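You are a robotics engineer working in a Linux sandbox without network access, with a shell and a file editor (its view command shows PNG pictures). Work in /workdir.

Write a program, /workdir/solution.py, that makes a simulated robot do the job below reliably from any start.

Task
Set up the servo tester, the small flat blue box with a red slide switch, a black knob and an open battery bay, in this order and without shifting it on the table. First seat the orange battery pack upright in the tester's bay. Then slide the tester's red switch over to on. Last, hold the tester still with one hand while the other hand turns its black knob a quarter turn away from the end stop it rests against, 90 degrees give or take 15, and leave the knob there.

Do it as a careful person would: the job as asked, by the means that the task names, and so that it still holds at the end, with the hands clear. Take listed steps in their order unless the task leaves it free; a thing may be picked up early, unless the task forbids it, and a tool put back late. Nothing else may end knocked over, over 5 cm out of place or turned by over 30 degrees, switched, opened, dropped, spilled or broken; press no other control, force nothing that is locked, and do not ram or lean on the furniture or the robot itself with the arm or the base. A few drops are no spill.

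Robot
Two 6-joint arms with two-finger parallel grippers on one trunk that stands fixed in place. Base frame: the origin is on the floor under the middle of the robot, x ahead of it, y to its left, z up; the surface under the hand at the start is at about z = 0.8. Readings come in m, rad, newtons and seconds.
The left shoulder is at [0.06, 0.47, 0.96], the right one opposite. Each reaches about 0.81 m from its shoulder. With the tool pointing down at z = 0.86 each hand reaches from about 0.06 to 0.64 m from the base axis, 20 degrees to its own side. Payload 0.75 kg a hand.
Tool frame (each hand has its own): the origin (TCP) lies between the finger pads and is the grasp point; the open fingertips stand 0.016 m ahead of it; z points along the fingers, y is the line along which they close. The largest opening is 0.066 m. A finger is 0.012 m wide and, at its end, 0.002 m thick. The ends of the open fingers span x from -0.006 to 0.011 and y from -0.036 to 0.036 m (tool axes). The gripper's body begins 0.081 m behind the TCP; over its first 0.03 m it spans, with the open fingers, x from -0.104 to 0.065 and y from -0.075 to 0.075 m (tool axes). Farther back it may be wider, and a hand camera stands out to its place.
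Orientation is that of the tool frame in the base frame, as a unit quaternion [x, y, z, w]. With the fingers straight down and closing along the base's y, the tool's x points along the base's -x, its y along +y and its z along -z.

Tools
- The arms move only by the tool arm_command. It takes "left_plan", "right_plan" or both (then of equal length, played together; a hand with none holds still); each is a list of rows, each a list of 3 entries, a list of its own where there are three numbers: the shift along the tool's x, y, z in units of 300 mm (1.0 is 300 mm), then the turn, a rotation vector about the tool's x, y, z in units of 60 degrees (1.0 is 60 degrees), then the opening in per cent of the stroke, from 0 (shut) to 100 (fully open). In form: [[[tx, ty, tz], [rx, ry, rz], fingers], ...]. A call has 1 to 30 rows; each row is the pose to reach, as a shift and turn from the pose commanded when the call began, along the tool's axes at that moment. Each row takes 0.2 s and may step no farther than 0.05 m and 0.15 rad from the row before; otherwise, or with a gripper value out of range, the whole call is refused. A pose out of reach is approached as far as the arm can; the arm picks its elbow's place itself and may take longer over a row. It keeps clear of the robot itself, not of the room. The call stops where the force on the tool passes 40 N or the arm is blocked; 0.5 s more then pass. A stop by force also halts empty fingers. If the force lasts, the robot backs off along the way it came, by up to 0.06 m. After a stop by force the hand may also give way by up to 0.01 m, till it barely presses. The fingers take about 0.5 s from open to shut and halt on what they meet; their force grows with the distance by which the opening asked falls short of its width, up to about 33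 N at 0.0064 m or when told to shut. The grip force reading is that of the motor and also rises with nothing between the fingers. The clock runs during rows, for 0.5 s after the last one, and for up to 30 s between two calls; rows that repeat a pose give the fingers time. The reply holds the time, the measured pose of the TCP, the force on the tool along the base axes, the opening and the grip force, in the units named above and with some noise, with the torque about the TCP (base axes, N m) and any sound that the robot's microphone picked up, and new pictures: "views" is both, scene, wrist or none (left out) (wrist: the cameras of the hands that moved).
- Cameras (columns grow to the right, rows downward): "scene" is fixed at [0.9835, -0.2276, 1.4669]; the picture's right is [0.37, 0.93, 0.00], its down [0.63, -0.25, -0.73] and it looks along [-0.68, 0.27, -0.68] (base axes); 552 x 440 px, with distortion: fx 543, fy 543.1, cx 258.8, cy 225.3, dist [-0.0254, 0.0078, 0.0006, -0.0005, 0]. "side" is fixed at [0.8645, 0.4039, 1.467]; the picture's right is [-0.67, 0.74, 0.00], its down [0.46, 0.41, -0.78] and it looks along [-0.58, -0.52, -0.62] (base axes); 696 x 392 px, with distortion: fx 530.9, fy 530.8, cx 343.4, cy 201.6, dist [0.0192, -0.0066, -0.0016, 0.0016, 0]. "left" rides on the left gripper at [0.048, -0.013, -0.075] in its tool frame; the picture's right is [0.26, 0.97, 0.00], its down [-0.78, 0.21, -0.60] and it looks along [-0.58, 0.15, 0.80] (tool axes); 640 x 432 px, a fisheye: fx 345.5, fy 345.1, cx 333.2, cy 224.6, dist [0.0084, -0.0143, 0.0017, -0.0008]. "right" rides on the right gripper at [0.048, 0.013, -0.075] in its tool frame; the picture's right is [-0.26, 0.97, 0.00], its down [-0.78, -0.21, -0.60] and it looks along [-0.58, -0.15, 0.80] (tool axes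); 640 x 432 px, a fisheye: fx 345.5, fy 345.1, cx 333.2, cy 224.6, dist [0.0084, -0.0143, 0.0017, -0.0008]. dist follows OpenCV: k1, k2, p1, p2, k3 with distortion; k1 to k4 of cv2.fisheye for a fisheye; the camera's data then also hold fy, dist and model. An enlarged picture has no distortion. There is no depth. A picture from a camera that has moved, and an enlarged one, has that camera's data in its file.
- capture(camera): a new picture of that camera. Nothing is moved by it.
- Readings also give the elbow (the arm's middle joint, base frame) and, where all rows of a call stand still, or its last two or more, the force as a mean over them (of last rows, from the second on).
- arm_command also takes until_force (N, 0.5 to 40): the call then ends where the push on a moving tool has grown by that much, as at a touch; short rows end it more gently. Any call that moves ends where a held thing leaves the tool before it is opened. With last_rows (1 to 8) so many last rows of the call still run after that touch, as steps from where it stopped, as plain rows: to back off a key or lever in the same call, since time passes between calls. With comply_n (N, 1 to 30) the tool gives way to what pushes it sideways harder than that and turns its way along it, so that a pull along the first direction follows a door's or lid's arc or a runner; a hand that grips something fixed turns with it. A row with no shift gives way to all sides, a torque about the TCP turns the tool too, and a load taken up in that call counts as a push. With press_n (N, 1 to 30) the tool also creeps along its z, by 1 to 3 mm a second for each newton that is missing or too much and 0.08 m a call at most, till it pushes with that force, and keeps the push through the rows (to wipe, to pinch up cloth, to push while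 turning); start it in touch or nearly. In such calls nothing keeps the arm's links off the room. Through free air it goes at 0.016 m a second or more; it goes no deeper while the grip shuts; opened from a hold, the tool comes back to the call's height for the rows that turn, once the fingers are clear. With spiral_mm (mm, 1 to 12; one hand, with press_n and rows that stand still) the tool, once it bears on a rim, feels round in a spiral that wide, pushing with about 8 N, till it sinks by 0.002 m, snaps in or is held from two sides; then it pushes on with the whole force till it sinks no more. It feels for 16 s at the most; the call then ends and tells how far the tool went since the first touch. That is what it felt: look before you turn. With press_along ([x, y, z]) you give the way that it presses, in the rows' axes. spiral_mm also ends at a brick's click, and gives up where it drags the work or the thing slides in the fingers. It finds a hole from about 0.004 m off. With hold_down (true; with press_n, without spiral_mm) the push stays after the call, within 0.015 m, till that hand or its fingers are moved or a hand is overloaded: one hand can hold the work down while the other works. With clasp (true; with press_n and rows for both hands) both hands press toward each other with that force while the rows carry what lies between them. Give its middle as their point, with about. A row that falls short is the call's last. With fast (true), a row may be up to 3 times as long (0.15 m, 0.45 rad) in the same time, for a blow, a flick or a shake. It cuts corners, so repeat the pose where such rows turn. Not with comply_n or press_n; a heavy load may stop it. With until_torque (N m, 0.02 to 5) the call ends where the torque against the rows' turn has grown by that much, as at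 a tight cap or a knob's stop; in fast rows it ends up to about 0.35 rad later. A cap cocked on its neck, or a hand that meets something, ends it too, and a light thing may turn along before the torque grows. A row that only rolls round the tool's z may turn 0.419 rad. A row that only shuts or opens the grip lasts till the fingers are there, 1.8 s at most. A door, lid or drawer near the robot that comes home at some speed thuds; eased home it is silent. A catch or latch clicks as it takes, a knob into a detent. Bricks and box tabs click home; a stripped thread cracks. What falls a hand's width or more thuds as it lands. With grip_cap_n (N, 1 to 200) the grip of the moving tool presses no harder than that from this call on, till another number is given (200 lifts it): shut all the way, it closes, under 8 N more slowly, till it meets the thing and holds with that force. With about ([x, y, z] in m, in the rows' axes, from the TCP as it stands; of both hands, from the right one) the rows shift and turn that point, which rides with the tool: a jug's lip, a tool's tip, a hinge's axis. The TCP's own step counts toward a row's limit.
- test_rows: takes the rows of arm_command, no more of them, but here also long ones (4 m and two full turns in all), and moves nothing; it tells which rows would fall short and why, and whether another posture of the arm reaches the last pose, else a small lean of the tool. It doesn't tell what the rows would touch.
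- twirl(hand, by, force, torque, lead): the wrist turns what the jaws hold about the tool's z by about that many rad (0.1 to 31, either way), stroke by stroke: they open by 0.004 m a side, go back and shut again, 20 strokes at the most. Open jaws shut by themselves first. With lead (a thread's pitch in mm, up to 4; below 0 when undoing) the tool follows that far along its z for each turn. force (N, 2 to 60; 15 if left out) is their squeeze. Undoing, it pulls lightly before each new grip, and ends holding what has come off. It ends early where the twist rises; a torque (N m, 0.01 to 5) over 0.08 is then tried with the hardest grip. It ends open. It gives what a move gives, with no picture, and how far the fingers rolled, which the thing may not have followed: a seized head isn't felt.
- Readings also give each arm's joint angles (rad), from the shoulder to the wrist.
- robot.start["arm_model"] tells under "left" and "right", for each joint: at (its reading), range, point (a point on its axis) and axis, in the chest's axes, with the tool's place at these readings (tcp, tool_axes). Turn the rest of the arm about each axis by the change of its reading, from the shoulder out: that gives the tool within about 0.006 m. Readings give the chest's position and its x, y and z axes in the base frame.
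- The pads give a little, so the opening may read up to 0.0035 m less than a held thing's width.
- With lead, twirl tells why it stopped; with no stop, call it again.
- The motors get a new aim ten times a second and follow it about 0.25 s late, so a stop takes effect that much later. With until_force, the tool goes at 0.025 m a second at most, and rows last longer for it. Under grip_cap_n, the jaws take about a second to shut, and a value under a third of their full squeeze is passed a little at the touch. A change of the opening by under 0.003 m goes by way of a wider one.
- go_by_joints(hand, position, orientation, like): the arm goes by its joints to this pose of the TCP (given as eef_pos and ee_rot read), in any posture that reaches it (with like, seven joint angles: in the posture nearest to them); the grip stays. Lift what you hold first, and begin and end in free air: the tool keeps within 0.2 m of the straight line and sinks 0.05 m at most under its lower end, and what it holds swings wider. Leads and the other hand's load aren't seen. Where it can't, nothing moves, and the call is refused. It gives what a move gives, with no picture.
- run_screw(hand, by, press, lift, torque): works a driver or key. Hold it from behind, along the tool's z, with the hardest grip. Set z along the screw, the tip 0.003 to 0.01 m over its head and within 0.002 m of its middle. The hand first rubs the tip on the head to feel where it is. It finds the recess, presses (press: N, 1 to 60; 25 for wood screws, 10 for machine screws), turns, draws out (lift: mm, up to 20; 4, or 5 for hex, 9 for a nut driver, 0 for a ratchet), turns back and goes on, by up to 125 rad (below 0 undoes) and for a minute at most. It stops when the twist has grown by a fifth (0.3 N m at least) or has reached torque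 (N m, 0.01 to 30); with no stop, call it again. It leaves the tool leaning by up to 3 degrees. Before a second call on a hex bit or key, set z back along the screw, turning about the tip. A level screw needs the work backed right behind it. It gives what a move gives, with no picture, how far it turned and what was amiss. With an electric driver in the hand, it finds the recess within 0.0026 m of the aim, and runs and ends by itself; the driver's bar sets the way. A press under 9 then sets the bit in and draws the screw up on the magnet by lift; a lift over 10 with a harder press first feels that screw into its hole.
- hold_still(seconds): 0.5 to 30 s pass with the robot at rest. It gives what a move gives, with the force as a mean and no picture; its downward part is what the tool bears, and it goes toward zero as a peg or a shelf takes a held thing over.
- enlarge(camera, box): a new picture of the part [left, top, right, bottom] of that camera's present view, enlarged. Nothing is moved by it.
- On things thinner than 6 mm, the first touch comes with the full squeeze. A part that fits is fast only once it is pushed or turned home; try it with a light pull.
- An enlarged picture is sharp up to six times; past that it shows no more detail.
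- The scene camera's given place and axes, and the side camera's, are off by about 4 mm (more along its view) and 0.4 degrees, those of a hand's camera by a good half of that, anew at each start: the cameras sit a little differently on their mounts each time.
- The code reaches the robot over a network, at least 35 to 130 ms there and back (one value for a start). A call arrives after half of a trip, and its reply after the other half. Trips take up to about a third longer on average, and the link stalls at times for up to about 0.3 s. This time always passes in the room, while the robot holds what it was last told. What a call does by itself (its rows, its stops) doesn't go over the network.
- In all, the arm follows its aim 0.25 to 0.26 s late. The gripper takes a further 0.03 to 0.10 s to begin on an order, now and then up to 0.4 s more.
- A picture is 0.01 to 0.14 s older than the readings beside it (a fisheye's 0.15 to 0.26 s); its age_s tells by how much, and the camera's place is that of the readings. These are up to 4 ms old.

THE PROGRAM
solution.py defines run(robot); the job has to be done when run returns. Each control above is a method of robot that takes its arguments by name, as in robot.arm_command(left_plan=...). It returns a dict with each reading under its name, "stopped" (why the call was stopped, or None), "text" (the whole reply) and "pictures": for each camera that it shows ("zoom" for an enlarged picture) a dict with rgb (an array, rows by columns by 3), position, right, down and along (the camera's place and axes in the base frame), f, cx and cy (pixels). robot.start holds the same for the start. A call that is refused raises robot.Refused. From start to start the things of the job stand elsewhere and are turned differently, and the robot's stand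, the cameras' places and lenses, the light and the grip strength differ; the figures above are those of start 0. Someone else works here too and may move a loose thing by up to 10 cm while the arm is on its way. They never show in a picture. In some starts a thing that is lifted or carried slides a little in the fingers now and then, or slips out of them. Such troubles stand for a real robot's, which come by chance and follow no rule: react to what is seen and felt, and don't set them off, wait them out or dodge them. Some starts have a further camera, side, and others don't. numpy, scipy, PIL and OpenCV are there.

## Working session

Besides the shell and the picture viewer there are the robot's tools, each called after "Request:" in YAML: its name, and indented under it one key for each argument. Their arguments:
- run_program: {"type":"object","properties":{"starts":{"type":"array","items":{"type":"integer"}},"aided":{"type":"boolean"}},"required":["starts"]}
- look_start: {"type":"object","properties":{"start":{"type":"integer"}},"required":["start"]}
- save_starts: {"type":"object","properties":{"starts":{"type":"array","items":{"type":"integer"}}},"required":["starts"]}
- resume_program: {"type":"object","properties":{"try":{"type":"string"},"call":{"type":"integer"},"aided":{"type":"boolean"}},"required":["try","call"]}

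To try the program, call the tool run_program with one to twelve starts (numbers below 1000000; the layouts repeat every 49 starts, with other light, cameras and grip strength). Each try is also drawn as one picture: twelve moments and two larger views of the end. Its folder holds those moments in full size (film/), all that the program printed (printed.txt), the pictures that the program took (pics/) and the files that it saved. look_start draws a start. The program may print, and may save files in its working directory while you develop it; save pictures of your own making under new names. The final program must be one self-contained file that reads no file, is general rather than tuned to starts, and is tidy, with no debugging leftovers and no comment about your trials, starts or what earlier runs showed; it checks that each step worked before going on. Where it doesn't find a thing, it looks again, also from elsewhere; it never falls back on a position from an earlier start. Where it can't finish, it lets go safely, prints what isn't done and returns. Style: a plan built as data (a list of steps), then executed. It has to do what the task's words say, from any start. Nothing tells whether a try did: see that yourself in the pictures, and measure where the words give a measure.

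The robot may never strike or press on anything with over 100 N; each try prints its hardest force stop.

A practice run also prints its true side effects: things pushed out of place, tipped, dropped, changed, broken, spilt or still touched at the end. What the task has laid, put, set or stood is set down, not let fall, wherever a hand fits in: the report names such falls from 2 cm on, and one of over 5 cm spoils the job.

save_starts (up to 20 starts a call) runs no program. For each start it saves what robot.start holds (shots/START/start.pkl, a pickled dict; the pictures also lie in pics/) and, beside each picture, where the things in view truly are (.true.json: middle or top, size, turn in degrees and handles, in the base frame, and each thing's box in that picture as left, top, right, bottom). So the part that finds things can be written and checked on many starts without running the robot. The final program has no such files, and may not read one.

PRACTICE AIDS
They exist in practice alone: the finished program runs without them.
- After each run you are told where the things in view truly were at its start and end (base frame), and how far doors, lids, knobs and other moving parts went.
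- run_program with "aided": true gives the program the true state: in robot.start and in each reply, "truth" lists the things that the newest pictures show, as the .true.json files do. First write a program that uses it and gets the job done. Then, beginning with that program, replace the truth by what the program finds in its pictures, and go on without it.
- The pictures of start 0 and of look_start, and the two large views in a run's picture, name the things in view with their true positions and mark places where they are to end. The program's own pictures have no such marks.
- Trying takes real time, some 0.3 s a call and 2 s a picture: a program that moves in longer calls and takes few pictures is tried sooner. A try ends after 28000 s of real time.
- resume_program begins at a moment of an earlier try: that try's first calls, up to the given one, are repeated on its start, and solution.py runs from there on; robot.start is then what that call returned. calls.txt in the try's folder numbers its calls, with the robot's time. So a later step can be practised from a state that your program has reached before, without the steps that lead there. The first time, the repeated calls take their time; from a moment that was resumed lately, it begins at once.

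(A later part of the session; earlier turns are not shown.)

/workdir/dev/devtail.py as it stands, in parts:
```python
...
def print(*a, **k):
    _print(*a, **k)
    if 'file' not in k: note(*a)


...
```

Request:
run_program:
  starts: [760628,19407,867119,453269,164121,538678,643450,211094,838247,594718,891268,754755]
  aided: false

```text
start 760628: the program ran to its end; ended at 205 s after 115 calls; force stops 0; side effects: none; picture: runs/046_start760628/film.png
truly, at the start (base frame, m): battery pack middle [0.42, 0.229, 0.836], turned 168.0 degrees; servo tester bay top [0.489, -0.044, 0.822], turned 119.0 degrees; servo tester switch middle [0.533, -0.029, 0.825], slid to 0.0 (shut 0.0, open 0.012); servo tester middle [0.49, 0.0, 0.822], turned 119.0 degrees; servo tester knob middle [0.489, 0.038, 0.826], turned to -70.0 degrees (shut -70.0, open 70.0); extension lead plug middle [0.474, -0.009, 0.825], turned 119.0 degrees; servo extension lead middle [0.655, -0.025, 0.808]; banana plug middle [0.694, -0.121, 0.803], turned 107.0 degrees
truly, at the end (base frame, m): battery pack middle [0.49, -0.045, 0.858], turned -61.0 degrees; servo tester bay top [0.488, -0.044, 0.822], turned 119.0 degrees; servo tester switch middle [0.527, -0.019, 0.825], slid to 0.012 (shut 0.0, open 0.012); servo tester middle [0.489, -0.001, 0.822], turned 119.0 degrees; servo tester knob middle [0.489, 0.038, 0.826], turned to 19.5 degrees (shut -70.0, open 70.0); extension lead plug middle [0.474, -0.009, 0.825], turned 119.0 degrees
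truly, parts that move: servo tester switch slides from 0 (shut) to 12 (open) mm: 0 at the start, 0 to 12 on the way, 12 at the end; servo tester knob turns from -70 (shut) to 70 (open) degrees: -70 at the start, -70 to 19.5 on the way, 19.5 at the end; servo tester bay contact slides from 0 (shut) to 2 (open) mm: -0 at the start, -0 to 2.1 on the way, 2 at the end; throttle knob turns from -60 (shut) to 60 (open) degrees: -60 at the start, -60 to -60 on the way, -60 at the end; thrust stand arming switch slides from 0 (shut) to 12 (open) mm: 0 at the start, 0 to 0 on the way, 0 at the end
All steps are done.

start 19407: the program ran to its end; ended at 189 s after 119 calls; force stops 0; side effects: none; picture: runs/046_start19407/film.png
truly, at the start (base frame, m): battery pack middle [0.514, 0.091, 0.836], turned 69.0 degrees; servo tester bay top [0.499, -0.062, 0.822], turned -127.0 degrees; servo tester switch middle [0.468, -0.028, 0.825], slid to 0.0 (shut 0.0, open 0.012); servo tester middle [0.459, -0.079, 0.822], turned -127.0 degrees; servo tester knob middle [0.424, -0.095, 0.826], turned to -70.0 degrees (shut -70.0, open 70.0)
truly, at the end (base frame, m): battery pack middle [0.498, -0.061, 0.858], turned 53.0 degrees; servo tester bay top [0.499, -0.061, 0.822], turned -127.0 degrees; servo tester switch middle [0.459, -0.037, 0.825], slid to 0.012 (shut 0.0, open 0.012); servo tester middle [0.458, -0.078, 0.822], turned -127.0 degrees; servo tester knob middle [0.423, -0.095, 0.826], turned to 20.2 degrees (shut -70.0, open 70.0); extension lead plug middle [0.473, -0.089, 0.825], turned -127.0 degrees
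truly, parts that move: servo tester switch slides from 0 (shut) to 12 (open) mm: 0 at the start, 0 to 12 on the way, 12 at the end; servo tester knob turns from -70 (shut) to 70 (open) degrees: -70 at the start, -70 to 20.3 on the way, 20.2 at the end; servo tester bay contact slides from 0 (shut) to 2 (open) mm: -0 at the start, -0 to 2.1 on the way, 2 at the end; throttle knob turns from -60 (shut) to 60 (open) degrees: -60 at the start, -60 to -60 on the way, -60 at the end; thrust stand arming switch slides from 0 (shut) to 12 (open) mm: 0 at the start, 0 to 0 on the way, 0 at the end
All steps are done.

start 867119: the program ran to its end; ended at 276 s after 178 calls; force stops 0; side effects: none; picture: runs/046_start867119/film.png
truly, at the start (base frame, m): battery pack middle [0.339, 0.264, 0.836], turned -92.0 degrees; servo tester bay top [0.539, -0.119, 0.822], turned 138.0 degrees; servo tester switch middle [0.576, -0.09, 0.825], slid to 0.0 (shut 0.0, open 0.012); servo tester middle [0.526, -0.077, 0.822], turned 138.0 degrees; servo tester knob middle [0.513, -0.041, 0.826], turned to -70.0 degrees (shut -70.0, open 70.0)
truly, at the end (base frame, m): battery pack middle [0.538, -0.119, 0.858], turned -42.0 degrees; servo tester bay top [0.539, -0.119, 0.822], turned 138.0 degrees; servo tester switch middle [0.567, -0.083, 0.825], slid to 0.012 (shut 0.0, open 0.012); servo tester middle [0.525, -0.077, 0.822], turned 138.0 degrees; servo tester knob middle [0.512, -0.041, 0.826], turned to 19.7 degrees (shut -70.0, open 70.0); extension lead plug middle [0.513, -0.091, 0.825], turned 138.0 degrees; hex driver middle [0.653, -0.58, 0.804], turned 164.0 degrees
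truly, parts that move: servo tester switch slides from 0 (shut) to 12 (open) mm: 0 at the start, 0 to 12 on the way, 12 at the end; servo tester knob turns from -70 (shut) to 70 (open) degrees: -70 at the start, -70 to 19.7 on the way, 19.7 at the end; servo tester bay contact slides from 0 (shut) to 2 (open) mm: -0 at the start, -0 to 2.1 on the way, 2 at the end; throttle knob turns from -60 (shut) to 60 (open) degrees: -60 at the start, -60 to -60 on the way, -60 at the end; second folding propeller half turns from 0 (shut) to 85 (open) degrees: -0 at the start, -0 to -0 on the way, -0 at the end; port aileron turns from -18 (shut) to 18 (open) degrees: 0 at the start, 0 to 0 on the way, 0 at the end; thrust stand arming switch slides from 0 (shut) to 12 (open) mm: 0 at the start, 0 to 0 on the way, 0 at the end; propeller spinner turns from 0 (shut) to 360 (open) degrees: 0 at the start, 0 to 0 on the way, 0 at the end
All steps are done.

start 453269: the program ran to its end; ended at 189 s after 109 calls; force stops 0; side effects: none; picture: runs/046_start453269/film.png
truly, at the start (base frame, m): battery pack middle [0.349, 0.08, 0.836], turned -84.0 degrees; servo tester bay top [0.478, -0.024, 0.822], turned 121.0 degrees; servo tester switch middle [0.521, -0.007, 0.825], slid to 0.0 (shut 0.0, open 0.012); servo tester middle [0.477, 0.02, 0.822], turned 121.0 degrees; servo tester knob middle [0.475, 0.058, 0.826], turned to -70.0 degrees (shut -70.0, open 70.0); servo extension lead middle [0.649, -0.017, 0.808]
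truly, at the end (base frame, m): battery pack middle [0.479, -0.024, 0.858], turned -60.0 degrees; servo tester bay top [0.478, -0.024, 0.822], turned 121.0 degrees; servo tester switch middle [0.515, 0.003, 0.825], slid to 0.012 (shut 0.0, open 0.012); servo tester middle [0.477, 0.02, 0.822], turned 121.0 degrees; servo tester knob middle [0.475, 0.058, 0.826], turned to 21.1 degrees (shut -70.0, open 70.0); extension lead plug middle [0.462, 0.011, 0.825], turned 121.0 degrees
truly, parts that move: servo tester switch slides from 0 (shut) to 12 (open) mm: 0 at the start, 0 to 12 on the way, 12 at the end; servo tester knob turns from -70 (shut) to 70 (open) degrees: -70 at the start, -70 to 21.1 on the way, 21.1 at the end; servo tester bay contact slides from 0 (shut) to 2 (open) mm: -0 at the start, -0 to 2.1 on the way, 2 at the end; throttle knob turns from -60 (shut) to 60 (open) degrees: -60 at the start, -60 to -60 on the way, -60 at the end; thrust stand arming switch slides from 0 (shut) to 12 (open) mm: 0 at the start, 0 to 0 on the way, 0 at the end
All steps are done.

start 164121: the program ran to its end; ended at 186 s after 114 calls; force stops 0; side effects: none; picture: runs/046_start164121/film.png
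truly, at the start (base frame, m): battery pack middle [0.382, 0.054, 0.836], turned 158.0 degrees; servo tester bay top [0.571, -0.118, 0.822], turned -96.0 degrees; servo tester switch middle [0.526, -0.106, 0.825], slid to 0.0 (shut 0.0, open 0.012); servo tester middle [0.545, -0.154, 0.822], turned -96.0 degrees; servo tester knob middle [0.524, -0.186, 0.826], turned to -70.0 degrees (shut -70.0, open 70.0); extension lead plug middle [0.563, -0.156, 0.825], turned -96.0 degrees
truly, at the end (base frame, m): battery pack middle [0.57, -0.117, 0.858], turned 84.0 degrees; servo tester bay top [0.57, -0.119, 0.822], turned -96.0 degrees; servo tester switch middle [0.524, -0.118, 0.825], slid to 0.012 (shut 0.0, open 0.012); servo tester middle [0.545, -0.154, 0.822], turned -96.0 degrees; servo tester knob middle [0.523, -0.186, 0.826], turned to 19.3 degrees (shut -70.0, open 70.0); extension lead plug middle [0.562, -0.156, 0.825], turned -96.0 degrees
truly, parts that move: servo tester switch slides from 0 (shut) to 12 (open) mm: 0 at the start, 0 to 12 on the way, 12 at the end; servo tester knob turns from -70 (shut) to 70 (open) degrees: -70 at the start, -70 to 19.3 on the way, 19.3 at the end; servo tester bay contact slides from 0 (shut) to 2 (open) mm: -0 at the start, -0 to 2.1 on the way, 2 at the end; throttle knob turns from -60 (shut) to 60 (open) degrees: -60 at the start, -60 to -60 on the way, -60 at the end; thrust stand arming switch slides from 0 (shut) to 12 (open) mm: 0 at the start, 0 to 0 on the way, 0 at the end
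All steps are done.

start 538678: the program ran to its end; ended at 210 s after 125 calls; force stops 0; side effects: none; picture: runs/046_start538678/film.png
truly, at the start (base frame, m): battery pack middle [0.362, 0.072, 0.836], turned -50.0 degrees; servo tester bay top [0.548, 0.048, 0.822], turned -63.0 degrees; servo tester switch middle [0.503, 0.034, 0.825], slid to 0.0 (shut 0.0, open 0.012); servo tester middle [0.545, 0.004, 0.822], turned -63.0 degrees; servo tester knob middle [0.544, -0.034, 0.826], turned to -70.0 degrees (shut -70.0, open 70.0); extension lead plug middle [0.561, 0.012, 0.825], turned -63.0 degrees; banana plug middle [0.694, -0.121, 0.803], turned 107.0 degrees
truly, at the end (base frame, m): battery pack middle [0.546, 0.048, 0.858], turned -66.0 degrees; servo tester bay top [0.546, 0.048, 0.822], turned -64.0 degrees; servo tester switch middle [0.506, 0.025, 0.825], slid to 0.012 (shut 0.0, open 0.012); servo tester middle [0.543, 0.005, 0.822], turned -64.0 degrees; servo tester knob middle [0.541, -0.034, 0.826], turned to 18.7 degrees (shut -70.0, open 70.0)
truly, parts that move: servo tester switch slides from 0 (shut) to 12 (open) mm: 0 at the start, 0 to 12 on the way, 12 at the end; servo tester knob turns from -70 (shut) to 70 (open) degrees: -70 at the start, -70 to 18.7 on the way, 18.7 at the end; servo tester bay contact slides from 0 (shut) to 2 (open) mm: -0 at the start, -0 to 2.1 on the way, 2 at the end; throttle knob turns from -60 (shut) to 60 (open) degrees: -60 at the start, -60 to -60 on the way, -60 at the end; thrust stand arming switch slides from 0 (shut) to 12 (open) mm: 0 at the start, 0 to 0 on the way, 0 at the end
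All steps are done.

start 643450: the program ran to its end; ended at 229 s after 128 calls; force stops 0; side effects: none; picture: runs/046_start643450/film.png
truly, at the start (base frame, m): battery pack middle [0.438, 0.192, 0.836], turned -103.0 degrees; servo tester bay top [0.505, 0.127, 0.822], turned -29.0 degrees; servo tester switch middle [0.475, 0.09, 0.825], slid to 0.0 (shut 0.0, open 0.012); servo tester middle [0.527, 0.089, 0.822], turned -29.0 degrees; servo tester knob middle [0.548, 0.057, 0.826], turned to -70.0 degrees (shut -70.0, open 70.0); extension lead plug middle [0.536, 0.105, 0.825], turned -29.0 degrees
truly, at the end (base frame, m): battery pack middle [0.502, 0.126, 0.858], turned -29.0 degrees; servo tester bay top [0.503, 0.127, 0.822], turned -29.0 degrees; servo tester switch middle [0.484, 0.085, 0.825], slid to 0.012 (shut 0.0, open 0.012); servo tester middle [0.525, 0.089, 0.822], turned -29.0 degrees; servo tester knob middle [0.546, 0.057, 0.826], turned to 19.7 degrees (shut -70.0, open 70.0); extension lead plug middle [0.534, 0.105, 0.825], turned -29.0 degrees; hex driver middle [0.653, -0.58, 0.804], turned 164.0 degrees
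truly, parts that move: servo tester switch slides from 0 (shut) to 12 (open) mm: 0 at the start, 0 to 12 on the way, 12 at the end; servo tester knob turns from -70 (shut) to 70 (open) degrees: -70 at the start, -70 to 19.7 on the way, 19.7 at the end; servo tester bay contact slides from 0 (shut) to 2 (open) mm: -0 at the start, -0 to -0 on the way, -0 at the end; throttle knob turns from -60 (shut) to 60 (open) degrees: -60 at the start, -60 to -60 on the way, -60 at the end; thrust stand arming switch slides from 0 (shut) to 12 (open) mm: 0 at the start, 0 to 0 on the way, 0 at the end; thrust stand guard lid turns from 0 (shut) to 105 (open) degrees: -0 at the start, -0 to -0 on the way, -0 at the end; test propeller turns from 0 (shut) to 360 (open) degrees: 0 at the start, 0 to 0 on the way, 0 at the end
All steps are done.

start 211094: the program ran to its end; ended at 243 s after 138 calls; force stops 0; side effects: none; picture: runs/046_start211094/film.png
truly, at the start (base frame, m): battery pack middle [0.394, 0.136, 0.836], turned 98.0 degrees; servo tester bay top [0.488, -0.179, 0.822], turned 95.0 degrees; servo tester switch middle [0.534, -0.183, 0.825], slid to 0.0 (shut 0.0, open 0.012); servo tester middle [0.506, -0.139, 0.822], turned 95.0 degrees; servo tester knob middle [0.521, -0.103, 0.826], turned to -70.0 degrees (shut -70.0, open 70.0); servo extension lead middle [0.643, -0.094, 0.823]
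truly, at the end (base frame, m): battery pack middle [0.485, -0.179, 0.858], turned 96.0 degrees; servo tester bay top [0.486, -0.18, 0.822], turned 96.0 degrees; servo tester switch middle [0.532, -0.171, 0.825], slid to 0.012 (shut 0.0, open 0.012); servo tester middle [0.504, -0.14, 0.822], turned 96.0 degrees; servo tester knob middle [0.518, -0.104, 0.826], turned to 19.0 degrees (shut -70.0, open 70.0); extension lead plug middle [0.486, -0.142, 0.825], turned 96.0 degrees
truly, parts that move: servo tester switch slides from 0 (shut) to 12 (open) mm: 0 at the start, 0 to 12 on the way, 12 at the end; servo tester knob turns from -70 (shut) to 70 (open) degrees: -70 at the start, -70 to 19 on the way, 19 at the end; port aileron turns from -18 (shut) to 18 (open) degrees: 0 at the start, 0 to 0 on the way, 0 at the end; second folding propeller half turns from 0 (shut) to 85 (open) degrees: -0 at the start, -0 to -0 on the way, -0 at the end; throttle knob turns from -60 (shut) to 60 (open) degrees: -60 at the start, -60 to -60 on the way, -60 at the end; thrust stand arming switch slides from 0 (shut) to 12 (open) mm: 0 at the start, 0 to 0 on the way, 0 at the end
All steps are done.

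start 838247: the program ran to its end; ended at 200 s after 113 calls; force stops 0; side effects: none; picture: runs/046_start838247/film.png
truly, at the start (base frame, m): battery pack middle [0.529, 0.154, 0.836], turned -133.0 degrees; servo tester bay top [0.436, -0.046, 0.822], turned 99.0 degrees; servo tester switch middle [0.483, -0.047, 0.825], slid to 0.0 (shut 0.0, open 0.012); servo tester middle [0.452, -0.005, 0.822], turned 99.0 degrees; servo tester knob middle [0.465, 0.031, 0.826], turned to -70.0 degrees (shut -70.0, open 70.0); plywood former middle [0.34, 0.895, 0.853], turned 0.0 degrees; resin cup middle [0.18, 0.895, 0.88], turned -90.0 degrees; sanding block middle [0.54, 0.875, 0.865], turned -80.0 degrees; measuring cup middle [0.06, 0.895, 0.88], turned -90.0 degrees; paint brush middle [0.38, 1.065, 0.856], turned 0.0 degrees; mixing stick middle [0.207, 1.095, 0.914], turned -89.0 degrees; brush pot middle [0.22, 1.095, 0.89], turned -90.0 degrees; sponge middle [0.56, 1.035, 0.866]; servo extension lead middle [0.608, 0.076, 0.813]
truly, at the end (base frame, m): battery pack middle [0.437, -0.048, 0.858], turned 99.0 degrees; servo tester bay top [0.436, -0.046, 0.822], turned 99.0 degrees; servo tester switch middle [0.481, -0.035, 0.825], slid to 0.012 (shut 0.0, open 0.012); servo tester middle [0.452, -0.005, 0.822], turned 99.0 degrees; servo tester knob middle [0.464, 0.031, 0.826], turned to 20.4 degrees (shut -70.0, open 70.0); extension lead plug middle [0.434, -0.008, 0.825], turned 99.0 degrees; servo extension lead middle [0.608, 0.076, 0.813]
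truly, parts that move: servo tester switch slides from 0 (shut) to 12 (open) mm: 0 at the start, 0 to 12 on the way, 12 at the end; servo tester knob turns from -70 (shut) to 70 (open) degrees: -70 at the start, -70 to 20.4 on the way, 20.4 at the end; servo tester bay contact slides from 0 (shut) to 2 (open) mm: -0 at the start, -0 to 2.2 on the way, 2 at the end; throttle knob turns from -60 (shut) to 60 (open) degrees: -60 at the start, -60 to -60 on the way, -60 at the end; thrust stand arming switch slides from 0 (shut) to 12 (open) mm: 0 at the start, 0 to 0 on the way, 0 at the end
All steps are done.

start 594718: the program ran to its end; ended at 195 s after 117 calls; force stops 0; side effects: none; picture: runs/046_start594718/film.png
truly, at the start (base frame, m): battery pack middle [0.481, 0.264, 0.836], turned -61.0 degrees; servo tester bay top [0.426, 0.029, 0.822], turned 8.0 degrees; servo tester switch middle [0.425, -0.018, 0.825], slid to 0.0 (shut 0.0, open 0.012); servo tester middle [0.467, 0.013, 0.822], turned 8.0 degrees; servo tester knob middle [0.503, 0.0, 0.826], turned to -70.0 degrees (shut -70.0, open 70.0); extension lead plug middle [0.464, 0.031, 0.825], turned 8.0 degrees; servo extension lead middle [0.685, 0.042, 0.805]
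truly, at the end (base frame, m): battery pack middle [0.424, 0.031, 0.858], turned 9.0 degrees; servo tester bay top [0.425, 0.03, 0.822], turned 9.0 degrees; servo tester switch middle [0.436, -0.015, 0.825], slid to 0.012 (shut 0.0, open 0.012); servo tester middle [0.466, 0.014, 0.822], turned 9.0 degrees; servo tester knob middle [0.502, 0.001, 0.826], turned to 20.8 degrees (shut -70.0, open 70.0); extension lead plug middle [0.463, 0.032, 0.825], turned 9.0 degrees
truly, parts that move: servo tester switch slides from 0 (shut) to 12 (open) mm: 0 at the start, 0 to 12 on the way, 12 at the end; servo tester knob turns from -70 (shut) to 70 (open) degrees: -70 at the start, -70 to 20.8 on the way, 20.8 at the end; throttle knob turns from -60 (shut) to 60 (open) degrees: -60 at the start, -60 to -60 on the way, -60 at the end; thrust stand arming switch slides from 0 (shut) to 12 (open) mm: 0 at the start, 0 to 0 on the way, 0 at the end; servo tester bay contact slides from 0 (shut) to 2 (open) mm: -0 at the start, -0 to -0 on the way, -0 at the end; second table drawer unit drawer slides from 0 (shut) to 445 (open) mm: 0 at the start, 0 to 0 on the way, 0 at the end
All steps are done.

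start 891268: the program ran to its end; ended at 202 s after 105 calls; force stops 0; side effects: none; picture: runs/046_start891268/film.png
truly, at the start (base frame, m): battery pack middle [0.459, 0.14, 0.836], turned 125.0 degrees; servo tester bay top [0.501, -0.066, 0.822], turned -102.0 degrees; servo tester switch middle [0.458, -0.049, 0.825], slid to 0.0 (shut 0.0, open 0.012); servo tester middle [0.472, -0.099, 0.822], turned -102.0 degrees; servo tester knob middle [0.448, -0.129, 0.826], turned to -70.0 degrees (shut -70.0, open 70.0); extension lead plug middle [0.49, -0.103, 0.825], turned -102.0 degrees
truly, at the end (base frame, m): battery pack middle [0.501, -0.065, 0.858], turned 79.0 degrees; servo tester bay top [0.501, -0.066, 0.822], turned -101.0 degrees; servo tester switch middle [0.455, -0.061, 0.825], slid to 0.012 (shut 0.0, open 0.012); servo tester middle [0.472, -0.099, 0.822], turned -101.0 degrees; servo tester knob middle [0.448, -0.129, 0.826], turned to 20.4 degrees (shut -70.0, open 70.0); extension lead plug middle [0.49, -0.103, 0.825], turned -101.0 degrees
truly, parts that move: servo tester switch slides from 0 (shut) to 12 (open) mm: 0 at the start, 0 to 12 on the way, 12 at the end; servo tester knob turns from -70 (shut) to 70 (open) degrees: -70 at the start, -70 to 20.4 on the way, 20.4 at the end; throttle knob turns from -60 (shut) to 60 (open) degrees: -60 at the start, -60 to -60 on the way, -60 at the end; thrust stand arming switch slides from 0 (shut) to 12 (open) mm: 0 at the start, 0 to 0 on the way, 0 at the end
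All steps are done.

start 754755: the program ran to its end; ended at 189 s after 108 calls; force stops 0; side effects: none; picture: runs/046_start754755/film.png
truly, at the start (base frame, m): battery pack middle [0.507, 0.166, 0.836], turned 151.0 degrees; servo tester bay top [0.383, -0.009, 0.822], turned -68.0 degrees; servo tester switch middle [0.337, -0.02, 0.825], slid to 0.0 (shut 0.0, open 0.012); servo tester middle [0.377, -0.053, 0.822], turned -68.0 degrees; servo tester knob middle [0.373, -0.091, 0.826], turned to -70.0 degrees (shut -70.0, open 70.0); plywood former middle [0.29, 0.845, 0.853], turned 0.0 degrees; sanding block middle [0.49, 0.825, 0.865], turned -80.0 degrees; resin cup middle [0.13, 0.845, 0.88], turned -90.0 degrees; paint brush middle [0.33, 1.015, 0.856], turned 0.0 degrees; measuring cup middle [0.01, 0.845, 0.88], turned -90.0 degrees; sponge middle [0.51, 0.985, 0.866]; mixing stick middle [0.157, 1.045, 0.914], turned -89.0 degrees; brush pot middle [0.17, 1.045, 0.89], turned -90.0 degrees
truly, at the end (base frame, m): battery pack middle [0.382, -0.008, 0.858], turned 111.0 degrees; servo tester bay top [0.382, -0.008, 0.822], turned -68.0 degrees; servo tester switch middle [0.34, -0.029, 0.825], slid to 0.012 (shut 0.0, open 0.012); servo tester middle [0.375, -0.052, 0.822], turned -68.0 degrees; servo tester knob middle [0.371, -0.09, 0.826], turned to 18.6 degrees (shut -70.0, open 70.0); extension lead plug middle [0.392, -0.045, 0.825], turned -68.0 degrees
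truly, parts that move: servo tester switch slides from 0 (shut) to 12 (open) mm: 0 at the start, 0 to 12 on the way, 12 at the end; servo tester knob turns from -70 (shut) to 70 (open) degrees: -70 at the start, -70 to 18.6 on the way, 18.6 at the end; throttle knob turns from -60 (shut) to 60 (open) degrees: -60 at the start, -60 to -60 on the way, -60 at the end; servo tester bay contact slides from 0 (shut) to 2 (open) mm: -0 at the start, -0 to -0 on the way, -0 at the end; thrust stand arming switch slides from 0 (shut) to 12 (open) mm: 0 at the start, 0 to 0 on the way, 0 at the end
All steps are done.
```

```bash
cd /workdir; python3 -c "print([s%49 for s in [63807, 224241, 72200, 632767, 189322, 832303, 464120, 853820, 251433, 691592, 677179, 142765]])"; cmp solution.py final_v2.py && echo same
```

```text
[9, 17, 23, 30, 35, 38, 41, 44, 14, 6, 48, 28]
same
```

Request:
run_program:
  starts: [63807,224241,632767,189322,832303,464120,853820,871,871710,271705,677179,142765]
  aided: false

```text
start 63807: the program ran to its end; ended at 199 s after 125 calls; force stops 0; side effects: none; picture: runs/047_start63807/film.png
truly, at the start (base frame, m): battery pack middle [0.346, 0.279, 0.836], turned 162.0 degrees; servo tester bay top [0.495, -0.053, 0.822], turned -75.0 degrees; servo tester switch middle [0.448, -0.057, 0.825], slid to 0.0 (shut 0.0, open 0.012); servo tester middle [0.483, -0.095, 0.822], turned -75.0 degrees; servo tester knob middle [0.474, -0.133, 0.826], turned to -70.0 degrees (shut -70.0, open 70.0); extension lead plug middle [0.5, -0.091, 0.825], turned -75.0 degrees; servo extension lead middle [0.677, 0.017, 0.805]
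truly, at the end (base frame, m): battery pack middle [0.497, -0.056, 0.858], turned -75.0 degrees; servo tester bay top [0.496, -0.055, 0.822], turned -77.0 degrees; servo tester switch middle [0.452, -0.069, 0.825], slid to 0.012 (shut 0.0, open 0.012); servo tester middle [0.483, -0.097, 0.822], turned -77.0 degrees; servo tester knob middle [0.474, -0.134, 0.826], turned to 20.0 degrees (shut -70.0, open 70.0); extension lead plug middle [0.501, -0.093, 0.825], turned -77.0 degrees; hex driver middle [0.653, -0.58, 0.804], turned 164.0 degrees
truly, parts that move: servo tester switch slides from 0 (shut) to 12 (open) mm: 0 at the start, 0 to 12 on the way, 12 at the end; servo tester knob turns from -70 (shut) to 70 (open) degrees: -70 at the start, -70 to 20 on the way, 20 at the end; servo tester bay contact slides from 0 (shut) to 2 (open) mm: -0 at the start, -0 to -0 on the way, -0 at the end; throttle knob turns from -60 (shut) to 60 (open) degrees: -60 at the start, -60 to -60 on the way, -60 at the end; thrust stand arming switch slides from 0 (shut) to 12 (open) mm: 0 at the start, 0 to 0 on the way, 0 at the end; top table drawer unit drawer slides from 0 (shut) to 445 (open) mm: 0 at the start, 0 to 0 on the way, 0 at the end; second table drawer unit drawer slides from 0 (shut) to 445 (open) mm: 0 at the start, 0 to 0 on the way, 0 at the end
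All steps are done.

start 224241: the program ran to its end; ended at 212 s after 118 calls; force stops 0; side effects: none; picture: runs/047_start224241/film.png
truly, at the start (base frame, m): battery pack middle [0.344, 0.122, 0.836], turned 100.0 degrees; servo tester bay top [0.497, -0.153, 0.822], turned 0.0 degrees; servo tester switch middle [0.489, -0.199, 0.825], slid to 0.0 (shut 0.0, open 0.012); servo tester middle [0.535, -0.175, 0.822], turned 0.0 degrees; servo tester knob middle [0.569, -0.193, 0.826], turned to -70.0 degrees (shut -70.0, open 70.0); extension lead plug middle [0.535, -0.157, 0.825], turned 0.0 degrees
truly, at the end (base frame, m): battery pack middle [0.495, -0.155, 0.858], turned 2.0 degrees; servo tester bay top [0.497, -0.154, 0.822], turned 1.0 degrees; servo tester switch middle [0.502, -0.2, 0.825], slid to 0.012 (shut 0.0, open 0.012); servo tester middle [0.535, -0.176, 0.822], turned 1.0 degrees; servo tester knob middle [0.57, -0.193, 0.826], turned to 19.7 degrees (shut -70.0, open 70.0); extension lead plug middle [0.535, -0.158, 0.825], turned 1.0 degrees
truly, parts that move: servo tester switch slides from 0 (shut) to 12 (open) mm: 0 at the start, 0 to 12 on the way, 12 at the end; servo tester knob turns from -70 (shut) to 70 (open) degrees: -70 at the start, -70 to 19.7 on the way, 19.7 at the end; servo tester bay contact slides from 0 (shut) to 2 (open) mm: -0 at the start, -0 to 2.1 on the way, 2 at the end; throttle knob turns from -60 (shut) to 60 (open) degrees: -60 at the start, -60 to -60 on the way, -60 at the end; port aileron turns from -18 (shut) to 18 (open) degrees: 0 at the start, 0 to 0 on the way, 0 at the end; thrust stand arming switch slides from 0 (shut) to 12 (open) mm: 0 at the start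, 0 to 0 on the way, 0 at the end; second folding propeller half turns from 0 (shut) to 85 (open) degrees: -0 at the start, -0 to -0 on the way, -0 at the end
All steps are done.

start 632767: the program ran to its end; ended at 190 s after 106 calls; force stops 0; side effects: none; picture: runs/047_start632767/film.png
truly, at the start (base frame, m): battery pack middle [0.418, 0.209, 0.836], turned 149.0 degrees; servo tester bay top [0.437, -0.043, 0.822], turned -86.0 degrees; servo tester switch middle [0.391, -0.038, 0.825], slid to 0.0 (shut 0.0, open 0.012); servo tester middle [0.418, -0.082, 0.822], turned -86.0 degrees; servo tester knob middle [0.403, -0.117, 0.826], turned to -70.0 degrees (shut -70.0, open 70.0)
truly, at the end (base frame, m): battery pack middle [0.437, -0.041, 0.858], turned -86.0 degrees; servo tester bay top [0.436, -0.042, 0.822], turned -86.0 degrees; servo tester switch middle [0.391, -0.049, 0.825], slid to 0.012 (shut 0.0, open 0.012); servo tester middle [0.417, -0.081, 0.822], turned -86.0 degrees; servo tester knob middle [0.402, -0.117, 0.826], turned to 19.8 degrees (shut -70.0, open 70.0); extension lead plug middle [0.435, -0.08, 0.825], turned -86.0 degrees
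truly, parts that move: servo tester switch slides from 0 (shut) to 12 (open) mm: 0 at the start, 0 to 12 on the way, 12 at the end; servo tester knob turns from -70 (shut) to 70 (open) degrees: -70 at the start, -70 to 19.8 on the way, 19.8 at the end; servo tester bay contact slides from 0 (shut) to 2 (open) mm: -0 at the start, -0 to -0 on the way, -0 at the end; throttle knob turns from -60 (shut) to 60 (open) degrees: -60 at the start, -60 to -60 on the way, -60 at the end; thrust stand arming switch slides from 0 (shut) to 12 (open) mm: 0 at the start, 0 to 0 on the way, 0 at the end
All steps are done.

start 189322: the program ran to its end; ended at 230 s after 147 calls; force stops 0; side effects: none; picture: runs/047_start189322/film.png
truly, at the start (base frame, m): battery pack middle [0.464, 0.214, 0.836], turned -90.0 degrees; servo tester bay top [0.438, -0.167, 0.822], turned 82.0 degrees; servo tester switch middle [0.482, -0.181, 0.825], slid to 0.0 (shut 0.0, open 0.012); servo tester middle [0.465, -0.132, 0.822], turned 82.0 degrees; servo tester knob middle [0.488, -0.101, 0.826], turned to -70.0 degrees (shut -70.0, open 70.0); extension lead plug middle [0.447, -0.13, 0.825], turned 82.0 degrees; servo extension lead middle [0.591, -0.027, 0.823]
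truly, at the end (base frame, m): battery pack middle [0.436, -0.167, 0.858], turned -99.0 degrees; servo tester bay top [0.437, -0.167, 0.822], turned 81.0 degrees; servo tester switch middle [0.483, -0.17, 0.825], slid to 0.012 (shut 0.0, open 0.012); servo tester middle [0.464, -0.132, 0.822], turned 81.0 degrees; servo tester knob middle [0.487, -0.102, 0.826], turned to 19.7 degrees (shut -70.0, open 70.0); extension lead plug middle [0.446, -0.13, 0.825], turned 81.0 degrees
truly, parts that move: servo tester switch slides from 0 (shut) to 12 (open) mm: 0 at the start, 0 to 12 on the way, 12 at the end; servo tester knob turns from -70 (shut) to 70 (open) degrees: -70 at the start, -70 to 19.7 on the way, 19.7 at the end; servo tester bay contact slides from 0 (shut) to 2 (open) mm: -0 at the start, -0 to 2.1 on the way, 2 at the end; thrust stand arming switch slides from 0 (shut) to 12 (open) mm: 0 at the start, 0 to 0 on the way, 0 at the end; throttle knob turns from -60 (shut) to 60 (open) degrees: -60 at the start, -60 to -60 on the way, -60 at the end
All steps are done.

start 832303: the program ran to its end; ended at 238 s after 153 calls; force stops 0; side effects: none; picture: runs/047_start832303/film.png
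truly, at the start (base frame, m): battery pack middle [0.515, 0.183, 0.836], turned -127.0 degrees; servo tester bay top [0.45, -0.14, 0.822], turned -143.0 degrees; servo tester switch middle [0.428, -0.098, 0.825], slid to 0.0 (shut 0.0, open 0.012); servo tester middle [0.406, -0.145, 0.822], turned -143.0 degrees; servo tester knob middle [0.368, -0.151, 0.826], turned to -70.0 degrees (shut -70.0, open 70.0); plywood former middle [0.29, 0.845, 0.853], turned 0.0 degrees; sanding block middle [0.49, 0.825, 0.865], turned -80.0 degrees; resin cup middle [0.13, 0.845, 0.88], turned -90.0 degrees; paint brush middle [0.33, 1.015, 0.856], turned 0.0 degrees; sponge middle [0.51, 0.985, 0.866]; measuring cup middle [0.01, 0.845, 0.88], turned -90.0 degrees; servo extension lead middle [0.643, -0.09, 0.806]; mixing stick middle [0.157, 1.045, 0.914], turned -89.0 degrees; brush pot middle [0.17, 1.045, 0.89], turned -90.0 degrees; banana plug middle [0.694, -0.171, 0.803], turned 107.0 degrees; balsa block middle [0.71, 0.875, 0.862], turned -90.0 degrees
truly, at the end (base frame, m): battery pack middle [0.449, -0.14, 0.858], turned -143.0 degrees; servo tester bay top [0.449, -0.14, 0.822], turned -143.0 degrees; servo tester switch middle [0.418, -0.106, 0.825], slid to 0.012 (shut 0.0, open 0.012); servo tester middle [0.406, -0.145, 0.822], turned -143.0 degrees; servo tester knob middle [0.368, -0.151, 0.826], turned to 20.1 degrees (shut -70.0, open 70.0); extension lead plug middle [0.417, -0.16, 0.825], turned -143.0 degrees
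truly, parts that move: servo tester switch slides from 0 (shut) to 12 (open) mm: 0 at the start, 0 to 12 on the way, 12 at the end; servo tester knob turns from -70 (shut) to 70 (open) degrees: -70 at the start, -70 to 20.1 on the way, 20.1 at the end; servo tester bay contact slides from 0 (shut) to 2 (open) mm: -0 at the start, -0 to 2.1 on the way, 2 at the end; thrust stand arming switch slides from 0 (shut) to 12 (open) mm: 0 at the start, 0 to 0 on the way, 0 at the end; throttle knob turns from -60 (shut) to 60 (open) degrees: -60 at the start, -60 to -60 on the way, -60 at the end; thrust stand guard lid turns from 0 (shut) to 105 (open) degrees: -0 at the start, -0 to -0 on the way, -0 at the end; second table drawer unit drawer slides from 0 (shut) to 445 (open) mm: 0 at the start, 0 to 0 on the way, 0 at the end
All steps are done.

start 464120: the program ran to its end; ended at 277 s after 194 calls; force stops 0; side effects: none; picture: runs/047_start464120/film.png
truly, at the start (base frame, m): battery pack middle [0.439, 0.075, 0.836], turned 165.0 degrees; servo tester bay top [0.584, -0.126, 0.823], turned 173.0 degrees; servo tester switch middle [0.597, -0.081, 0.826], slid to 0.0 (shut 0.0, open 0.012); servo tester middle [0.549, -0.099, 0.823], turned 173.0 degrees; servo tester knob middle [0.517, -0.077, 0.827], turned to -70.0 degrees (shut -70.0, open 70.0); extension lead plug middle [0.547, -0.117, 0.826], turned 173.0 degrees; banana plug middle [0.694, -0.221, 0.803], turned 107.0 degrees; servo extension lead middle [0.708, -0.118, 0.804]
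truly, at the end (base frame, m): battery pack middle [0.579, -0.125, 0.859], turned 174.0 degrees; servo tester bay top [0.581, -0.126, 0.823], turned 174.0 degrees; servo tester switch middle [0.582, -0.079, 0.826], slid to 0.012 (shut 0.0, open 0.012); servo tester middle [0.546, -0.1, 0.823], turned 174.0 degrees; servo tester knob middle [0.514, -0.078, 0.827], turned to 20.8 degrees (shut -70.0, open 70.0); extension lead plug middle [0.544, -0.117, 0.826], turned 174.0 degrees; banana plug middle [0.694, -0.221, 0.803], turned 107.0 degrees
truly, parts that move: servo tester switch slides from 0 (shut) to 12 (open) mm: 0 at the start, 0 to 12 on the way, 12 at the end; servo tester knob turns from -70 (shut) to 70 (open) degrees: -70 at the start, -70 to 20.8 on the way, 20.8 at the end; servo tester bay contact slides from 0 (shut) to 2 (open) mm: -0 at the start, -0 to 2.1 on the way, 2 at the end; throttle knob turns from -60 (shut) to 60 (open) degrees: -60 at the start, -60 to -60 on the way, -60 at the end; thrust stand arming switch slides from 0 (shut) to 12 (open) mm: 0 at the start, 0 to 0 on the way, 0 at the end
All steps are done.

start 853820: the program ran to its end; ended at 204 s after 115 calls; force stops 0; side effects: none; picture: runs/047_start853820/film.png
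truly, at the start (base frame, m): battery pack middle [0.349, 0.116, 0.836], turned -21.0 degrees; servo tester bay top [0.435, 0.071, 0.822], turned 36.0 degrees; servo tester switch middle [0.456, 0.029, 0.825], slid to 0.0 (shut 0.0, open 0.012); servo tester middle [0.479, 0.076, 0.822], turned 36.0 degrees; servo tester knob middle [0.517, 0.081, 0.826], turned to -70.0 degrees (shut -70.0, open 70.0); banana plug middle [0.694, -0.071, 0.803], turned 107.0 degrees
truly, at the end (base frame, m): battery pack middle [0.434, 0.072, 0.858], turned -145.0 degrees; servo tester bay top [0.436, 0.071, 0.822], turned 36.0 degrees; servo tester switch middle [0.465, 0.036, 0.825], slid to 0.012 (shut 0.0, open 0.012); servo tester middle [0.479, 0.075, 0.822], turned 36.0 degrees; servo tester knob middle [0.517, 0.08, 0.826], turned to 19.0 degrees (shut -70.0, open 70.0); extension lead plug middle [0.469, 0.09, 0.825], turned 36.0 degrees; hex driver middle [0.653, -0.58, 0.804], turned 164.0 degrees
truly, parts that move: servo tester switch slides from 0 (shut) to 12 (open) mm: 0 at the start, 0 to 12 on the way, 12 at the end; servo tester knob turns from -70 (shut) to 70 (open) degrees: -70 at the start, -70 to 19 on the way, 19 at the end; servo tester bay contact slides from 0 (shut) to 2 (open) mm: -0 at the start, -0 to -0 on the way, -0 at the end; throttle knob turns from -60 (shut) to 60 (open) degrees: -60 at the start, -60 to -60 on the way, -60 at the end; thrust stand arming switch slides from 0 (shut) to 12 (open) mm: 0 at the start, 0 to 0 on the way, 0 at the end
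All steps are done.

start 871: the program ran to its end; ended at 324 s after 198 calls; force stops 0; side effects: none; picture: runs/047_start871/film.png
truly, at the start (base frame, m): battery pack middle [0.515, 0.183, 0.836], turned -127.0 degrees; servo tester bay top [0.45, -0.14, 0.822], turned -143.0 degrees; servo tester switch middle [0.428, -0.098, 0.825], slid to 0.0 (shut 0.0, open 0.012); servo tester middle [0.406, -0.145, 0.822], turned -143.0 degrees; servo tester knob middle [0.368, -0.151, 0.826], turned to -70.0 degrees (shut -70.0, open 70.0); plywood former middle [0.29, 0.845, 0.853], turned 0.0 degrees; sanding block middle [0.49, 0.825, 0.865], turned -80.0 degrees; resin cup middle [0.13, 0.845, 0.88], turned -90.0 degrees; paint brush middle [0.33, 1.015, 0.856], turned 0.0 degrees; sponge middle [0.51, 0.985, 0.866]; servo extension lead middle [0.643, -0.09, 0.806]; measuring cup middle [0.01, 0.845, 0.88], turned -90.0 degrees; banana plug middle [0.694, -0.171, 0.803], turned 107.0 degrees; brush pot middle [0.17, 1.045, 0.89], turned -90.0 degrees; balsa block middle [0.71, 0.875, 0.862], turned -90.0 degrees
truly, at the end (base frame, m): battery pack middle [0.449, -0.141, 0.858], turned 36.0 degrees; servo tester bay top [0.449, -0.14, 0.822], turned -143.0 degrees; servo tester switch middle [0.419, -0.105, 0.825], slid to 0.012 (shut 0.0, open 0.012); servo tester middle [0.406, -0.145, 0.822], turned -143.0 degrees; servo tester knob middle [0.368, -0.151, 0.826], turned to 20.1 degrees (shut -70.0, open 70.0); extension lead plug middle [0.417, -0.159, 0.825], turned -143.0 degrees
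truly, parts that move: servo tester switch slides from 0 (shut) to 12 (open) mm: 0 at the start, 0 to 12 on the way, 12 at the end; servo tester knob turns from -70 (shut) to 70 (open) degrees: -70 at the start, -70 to 20.1 on the way, 20.1 at the end; servo tester bay contact slides from 0 (shut) to 2 (open) mm: -0 at the start, -0 to 2.1 on the way, 2 at the end; thrust stand arming switch slides from 0 (shut) to 12 (open) mm: 0 at the start, 0 to 0 on the way, 0 at the end; throttle knob turns from -60 (shut) to 60 (open) degrees: -60 at the start, -60 to -60 on the way, -60 at the end; thrust stand guard lid turns from 0 (shut) to 105 (open) degrees: -0 at the start, -0 to -0 on the way, -0 at the end
While trying to seat the battery pack in the bay: the battery pack has slipped out of the fingers.
While trying to seat the battery pack in the bay: the battery pack has slipped out of the fingers.
All steps are done.

start 871710: the program ran to its end; ended at 281 s after 154 calls; force stops 0; side effects: none; picture: runs/047_start871710/film.png
truly, at the start (base frame, m): battery pack middle [0.489, 0.146, 0.836], turned -95.0 degrees; servo tester bay top [0.548, -0.033, 0.822], turned 14.0 degrees; servo tester switch middle [0.551, -0.079, 0.825], slid to 0.0 (shut 0.0, open 0.012); servo tester middle [0.59, -0.045, 0.822], turned 14.0 degrees; servo tester knob middle [0.627, -0.054, 0.826], turned to -70.0 degrees (shut -70.0, open 70.0); extension lead plug middle [0.586, -0.028, 0.825], turned 14.0 degrees
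truly, at the end (base frame, m): battery pack middle [0.548, -0.033, 0.858], turned -167.0 degrees; servo tester bay top [0.547, -0.033, 0.822], turned 13.0 degrees; servo tester switch middle [0.561, -0.076, 0.825], slid to 0.012 (shut 0.0, open 0.012); servo tester middle [0.589, -0.045, 0.822], turned 13.0 degrees; servo tester knob middle [0.626, -0.055, 0.826], turned to 15.5 degrees (shut -70.0, open 70.0)
truly, parts that move: servo tester switch slides from 0 (shut) to 12 (open) mm: 0 at the start, 0 to 12 on the way, 12 at the end; servo tester knob turns from -70 (shut) to 70 (open) degrees: -70 at the start, -70 to 15.6 on the way, 15.5 at the end; servo tester bay contact slides from 0 (shut) to 2 (open) mm: -0 at the start, -0 to -0 on the way, -0 at the end; throttle knob turns from -60 (shut) to 60 (open) degrees: -60 at the start, -60 to -60 on the way, -60 at the end; thrust stand arming switch slides from 0 (shut) to 12 (open) mm: 0 at the start, 0 to 0 on the way, 0 at the end
All steps are done.

start 271705: the program ran to its end; ended at 268 s after 147 calls; force stops 0; side effects: none; picture: runs/047_start271705/film.png
truly, at the start (base frame, m): battery pack middle [0.489, 0.146, 0.836], turned -95.0 degrees; servo tester bay top [0.548, -0.033, 0.822], turned 14.0 degrees; servo tester switch middle [0.551, -0.08, 0.825], slid to 0.0 (shut 0.0, open 0.012); servo tester middle [0.59, -0.045, 0.822], turned 14.0 degrees; servo tester knob middle [0.627, -0.054, 0.826], turned to -70.0 degrees (shut -70.0, open 70.0)
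truly, at the end (base frame, m): battery pack middle [0.546, -0.029, 0.858], turned -169.0 degrees; servo tester bay top [0.546, -0.03, 0.822], turned 12.0 degrees; servo tester switch middle [0.559, -0.074, 0.825], slid to 0.012 (shut 0.0, open 0.012); servo tester middle [0.587, -0.044, 0.822], turned 12.0 degrees; servo tester knob middle [0.624, -0.055, 0.826], turned to 20.9 degrees (shut -70.0, open 70.0)
truly, parts that move: servo tester switch slides from 0 (shut) to 12 (open) mm: 0 at the start, 0 to 12 on the way, 12 at the end; servo tester knob turns from -70 (shut) to 70 (open) degrees: -70 at the start, -70 to 20.9 on the way, 20.9 at the end; servo tester bay contact slides from 0 (shut) to 2 (open) mm: -0 at the start, -0 to 2.1 on the way, 2 at the end; throttle knob turns from -60 (shut) to 60 (open) degrees: -60 at the start, -60 to -60 on the way, -60 at the end; thrust stand arming switch slides from 0 (shut) to 12 (open) mm: 0 at the start, 0 to 0 on the way, 0 at the end
All steps are done.

start 677179: the program ran to its end; ended at 266 s after 159 calls; force stops 0; side effects: none; picture: runs/047_start677179/film.png
truly, at the start (base frame, m): battery pack middle [0.376, 0.012, 0.836], turned 47.0 degrees; servo tester bay top [0.579, -0.202, 0.822], turned 87.0 degrees; servo tester switch middle [0.624, -0.212, 0.825], slid to 0.0 (shut 0.0, open 0.012); servo tester middle [0.603, -0.165, 0.822], turned 87.0 degrees; servo tester knob middle [0.623, -0.132, 0.826], turned to -70.0 degrees (shut -70.0, open 70.0); extension lead plug middle [0.585, -0.164, 0.825], turned 87.0 degrees; banana plug middle [0.694, -0.171, 0.803], turned 107.0 degrees
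truly, at the end (base frame, m): battery pack middle [0.581, -0.201, 0.858], turned 90.0 degrees; servo tester bay top [0.582, -0.2, 0.822], turned 89.0 degrees; servo tester switch middle [0.628, -0.197, 0.825], slid to 0.012 (shut 0.0, open 0.012); servo tester middle [0.605, -0.163, 0.822], turned 89.0 degrees; servo tester knob middle [0.624, -0.129, 0.826], turned to 22.5 degrees (shut -70.0, open 70.0); extension lead plug middle [0.587, -0.162, 0.825], turned 89.0 degrees
truly, parts that move: servo tester switch slides from 0 (shut) to 12 (open) mm: 0 at the start, 0 to 12 on the way, 12 at the end; servo tester knob turns from -70 (shut) to 70 (open) degrees: -70 at the start, -70 to 22.5 on the way, 22.5 at the end; servo tester bay contact slides from 0 (shut) to 2 (open) mm: -0 at the start, -0 to 2.1 on the way, 2 at the end; second folding propeller half turns from 0 (shut) to 85 (open) degrees: -0 at the start, -0 to -0 on the way, -0 at the end; port aileron turns from -18 (shut) to 18 (open) degrees: 0 at the start, 0 to 0 on the way, 0 at the end; throttle knob turns from -60 (shut) to 60 (open) degrees: -60 at the start, -60 to -60 on the way, -60 at the end; thrust stand arming switch slides from 0 (shut) to 12 (open) mm: 0 at the start, 0 to 0 on the way, 0 at the end; propeller spinner turns from 0 (shut) to 360 (open) degrees: 0 at the start, 0 to 0 on the way, 0 at the end
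All steps are done.

start 142765: the program ran to its end; ended at 314 s after 196 calls; force stops 0; side effects: none; picture: runs/047_start142765/film.png
truly, at the start (base frame, m): battery pack middle [0.325, 0.14, 0.836], turned 162.0 degrees; servo tester bay top [0.527, -0.163, 0.822], turned 65.0 degrees; servo tester switch middle [0.566, -0.19, 0.825], slid to 0.0 (shut 0.0, open 0.012); servo tester middle [0.563, -0.138, 0.822], turned 65.0 degrees; servo tester knob middle [0.593, -0.115, 0.826], turned to -70.0 degrees (shut -70.0, open 70.0)
truly, at the end (base frame, m): battery pack middle [0.526, -0.164, 0.858], turned 65.0 degrees; servo tester bay top [0.526, -0.163, 0.822], turned 65.0 degrees; servo tester switch middle [0.57, -0.179, 0.825], slid to 0.012 (shut 0.0, open 0.012); servo tester middle [0.562, -0.138, 0.822], turned 65.0 degrees; servo tester knob middle [0.593, -0.114, 0.826], turned to 19.2 degrees (shut -70.0, open 70.0); extension lead plug middle [0.546, -0.13, 0.825], turned 65.0 degrees
truly, parts that move: servo tester switch slides from 0 (shut) to 12 (open) mm: 0 at the start, 0 to 12 on the way, 12 at the end; servo tester knob turns from -70 (shut) to 70 (open) degrees: -70 at the start, -70 to 19.2 on the way, 19.2 at the end; servo tester bay contact slides from 0 (shut) to 2 (open) mm: -0 at the start, -0 to 2.1 on the way, 2 at the end; throttle knob turns from -60 (shut) to 60 (open) degrees: -60 at the start, -60 to -60 on the way, -60 at the end; thrust stand arming switch slides from 0 (shut) to 12 (open) mm: 0 at the start, 0 to 0 on the way, 0 at the end
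While trying to seat the battery pack in the bay: the battery pack has slipped out of the fingers.
While trying to seat the battery pack in the bay: the battery pack has slipped out of the fingers.
All steps are done.
```

View /workdir/runs/047_start677179/film.png

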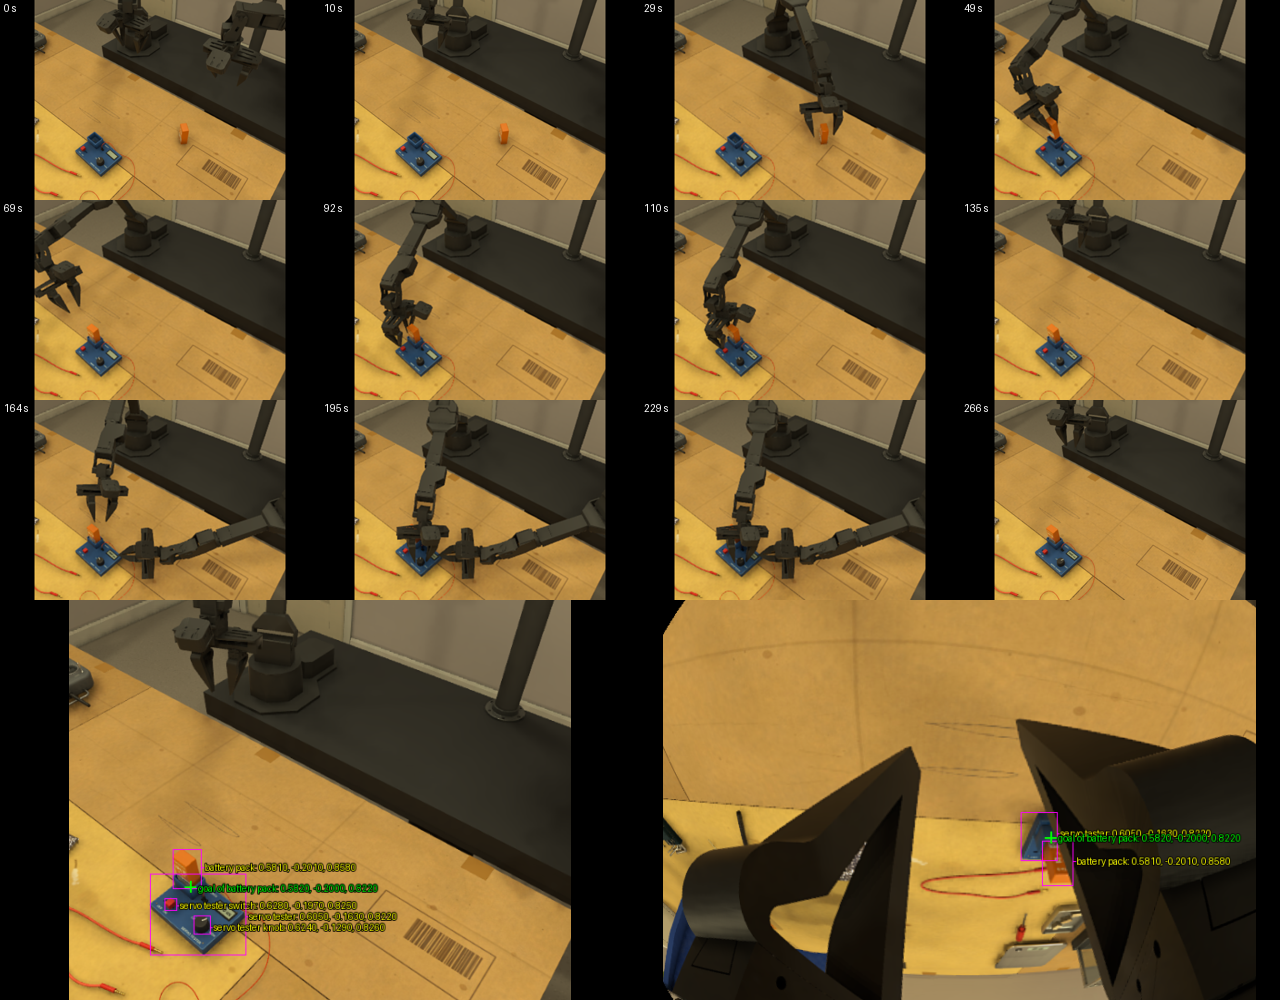

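```bash
cd /workdir; cmp solution.py runs/047_start142765/solution.py && echo "same as tested"; grep -n -i -E "#DBG|open\(|pickle|truth|layout|\btrial|debug" solution.py; grep -n "print(" solution.py
```

```text
same as tested
1431:                print(f'While trying to {step.name}: {trouble}.')
1504:                print(f'While letting go: {trouble}.')
1716:    print('Not done: ' + '; '.join(undone) + '.' if undone else 'All steps are done.')
```

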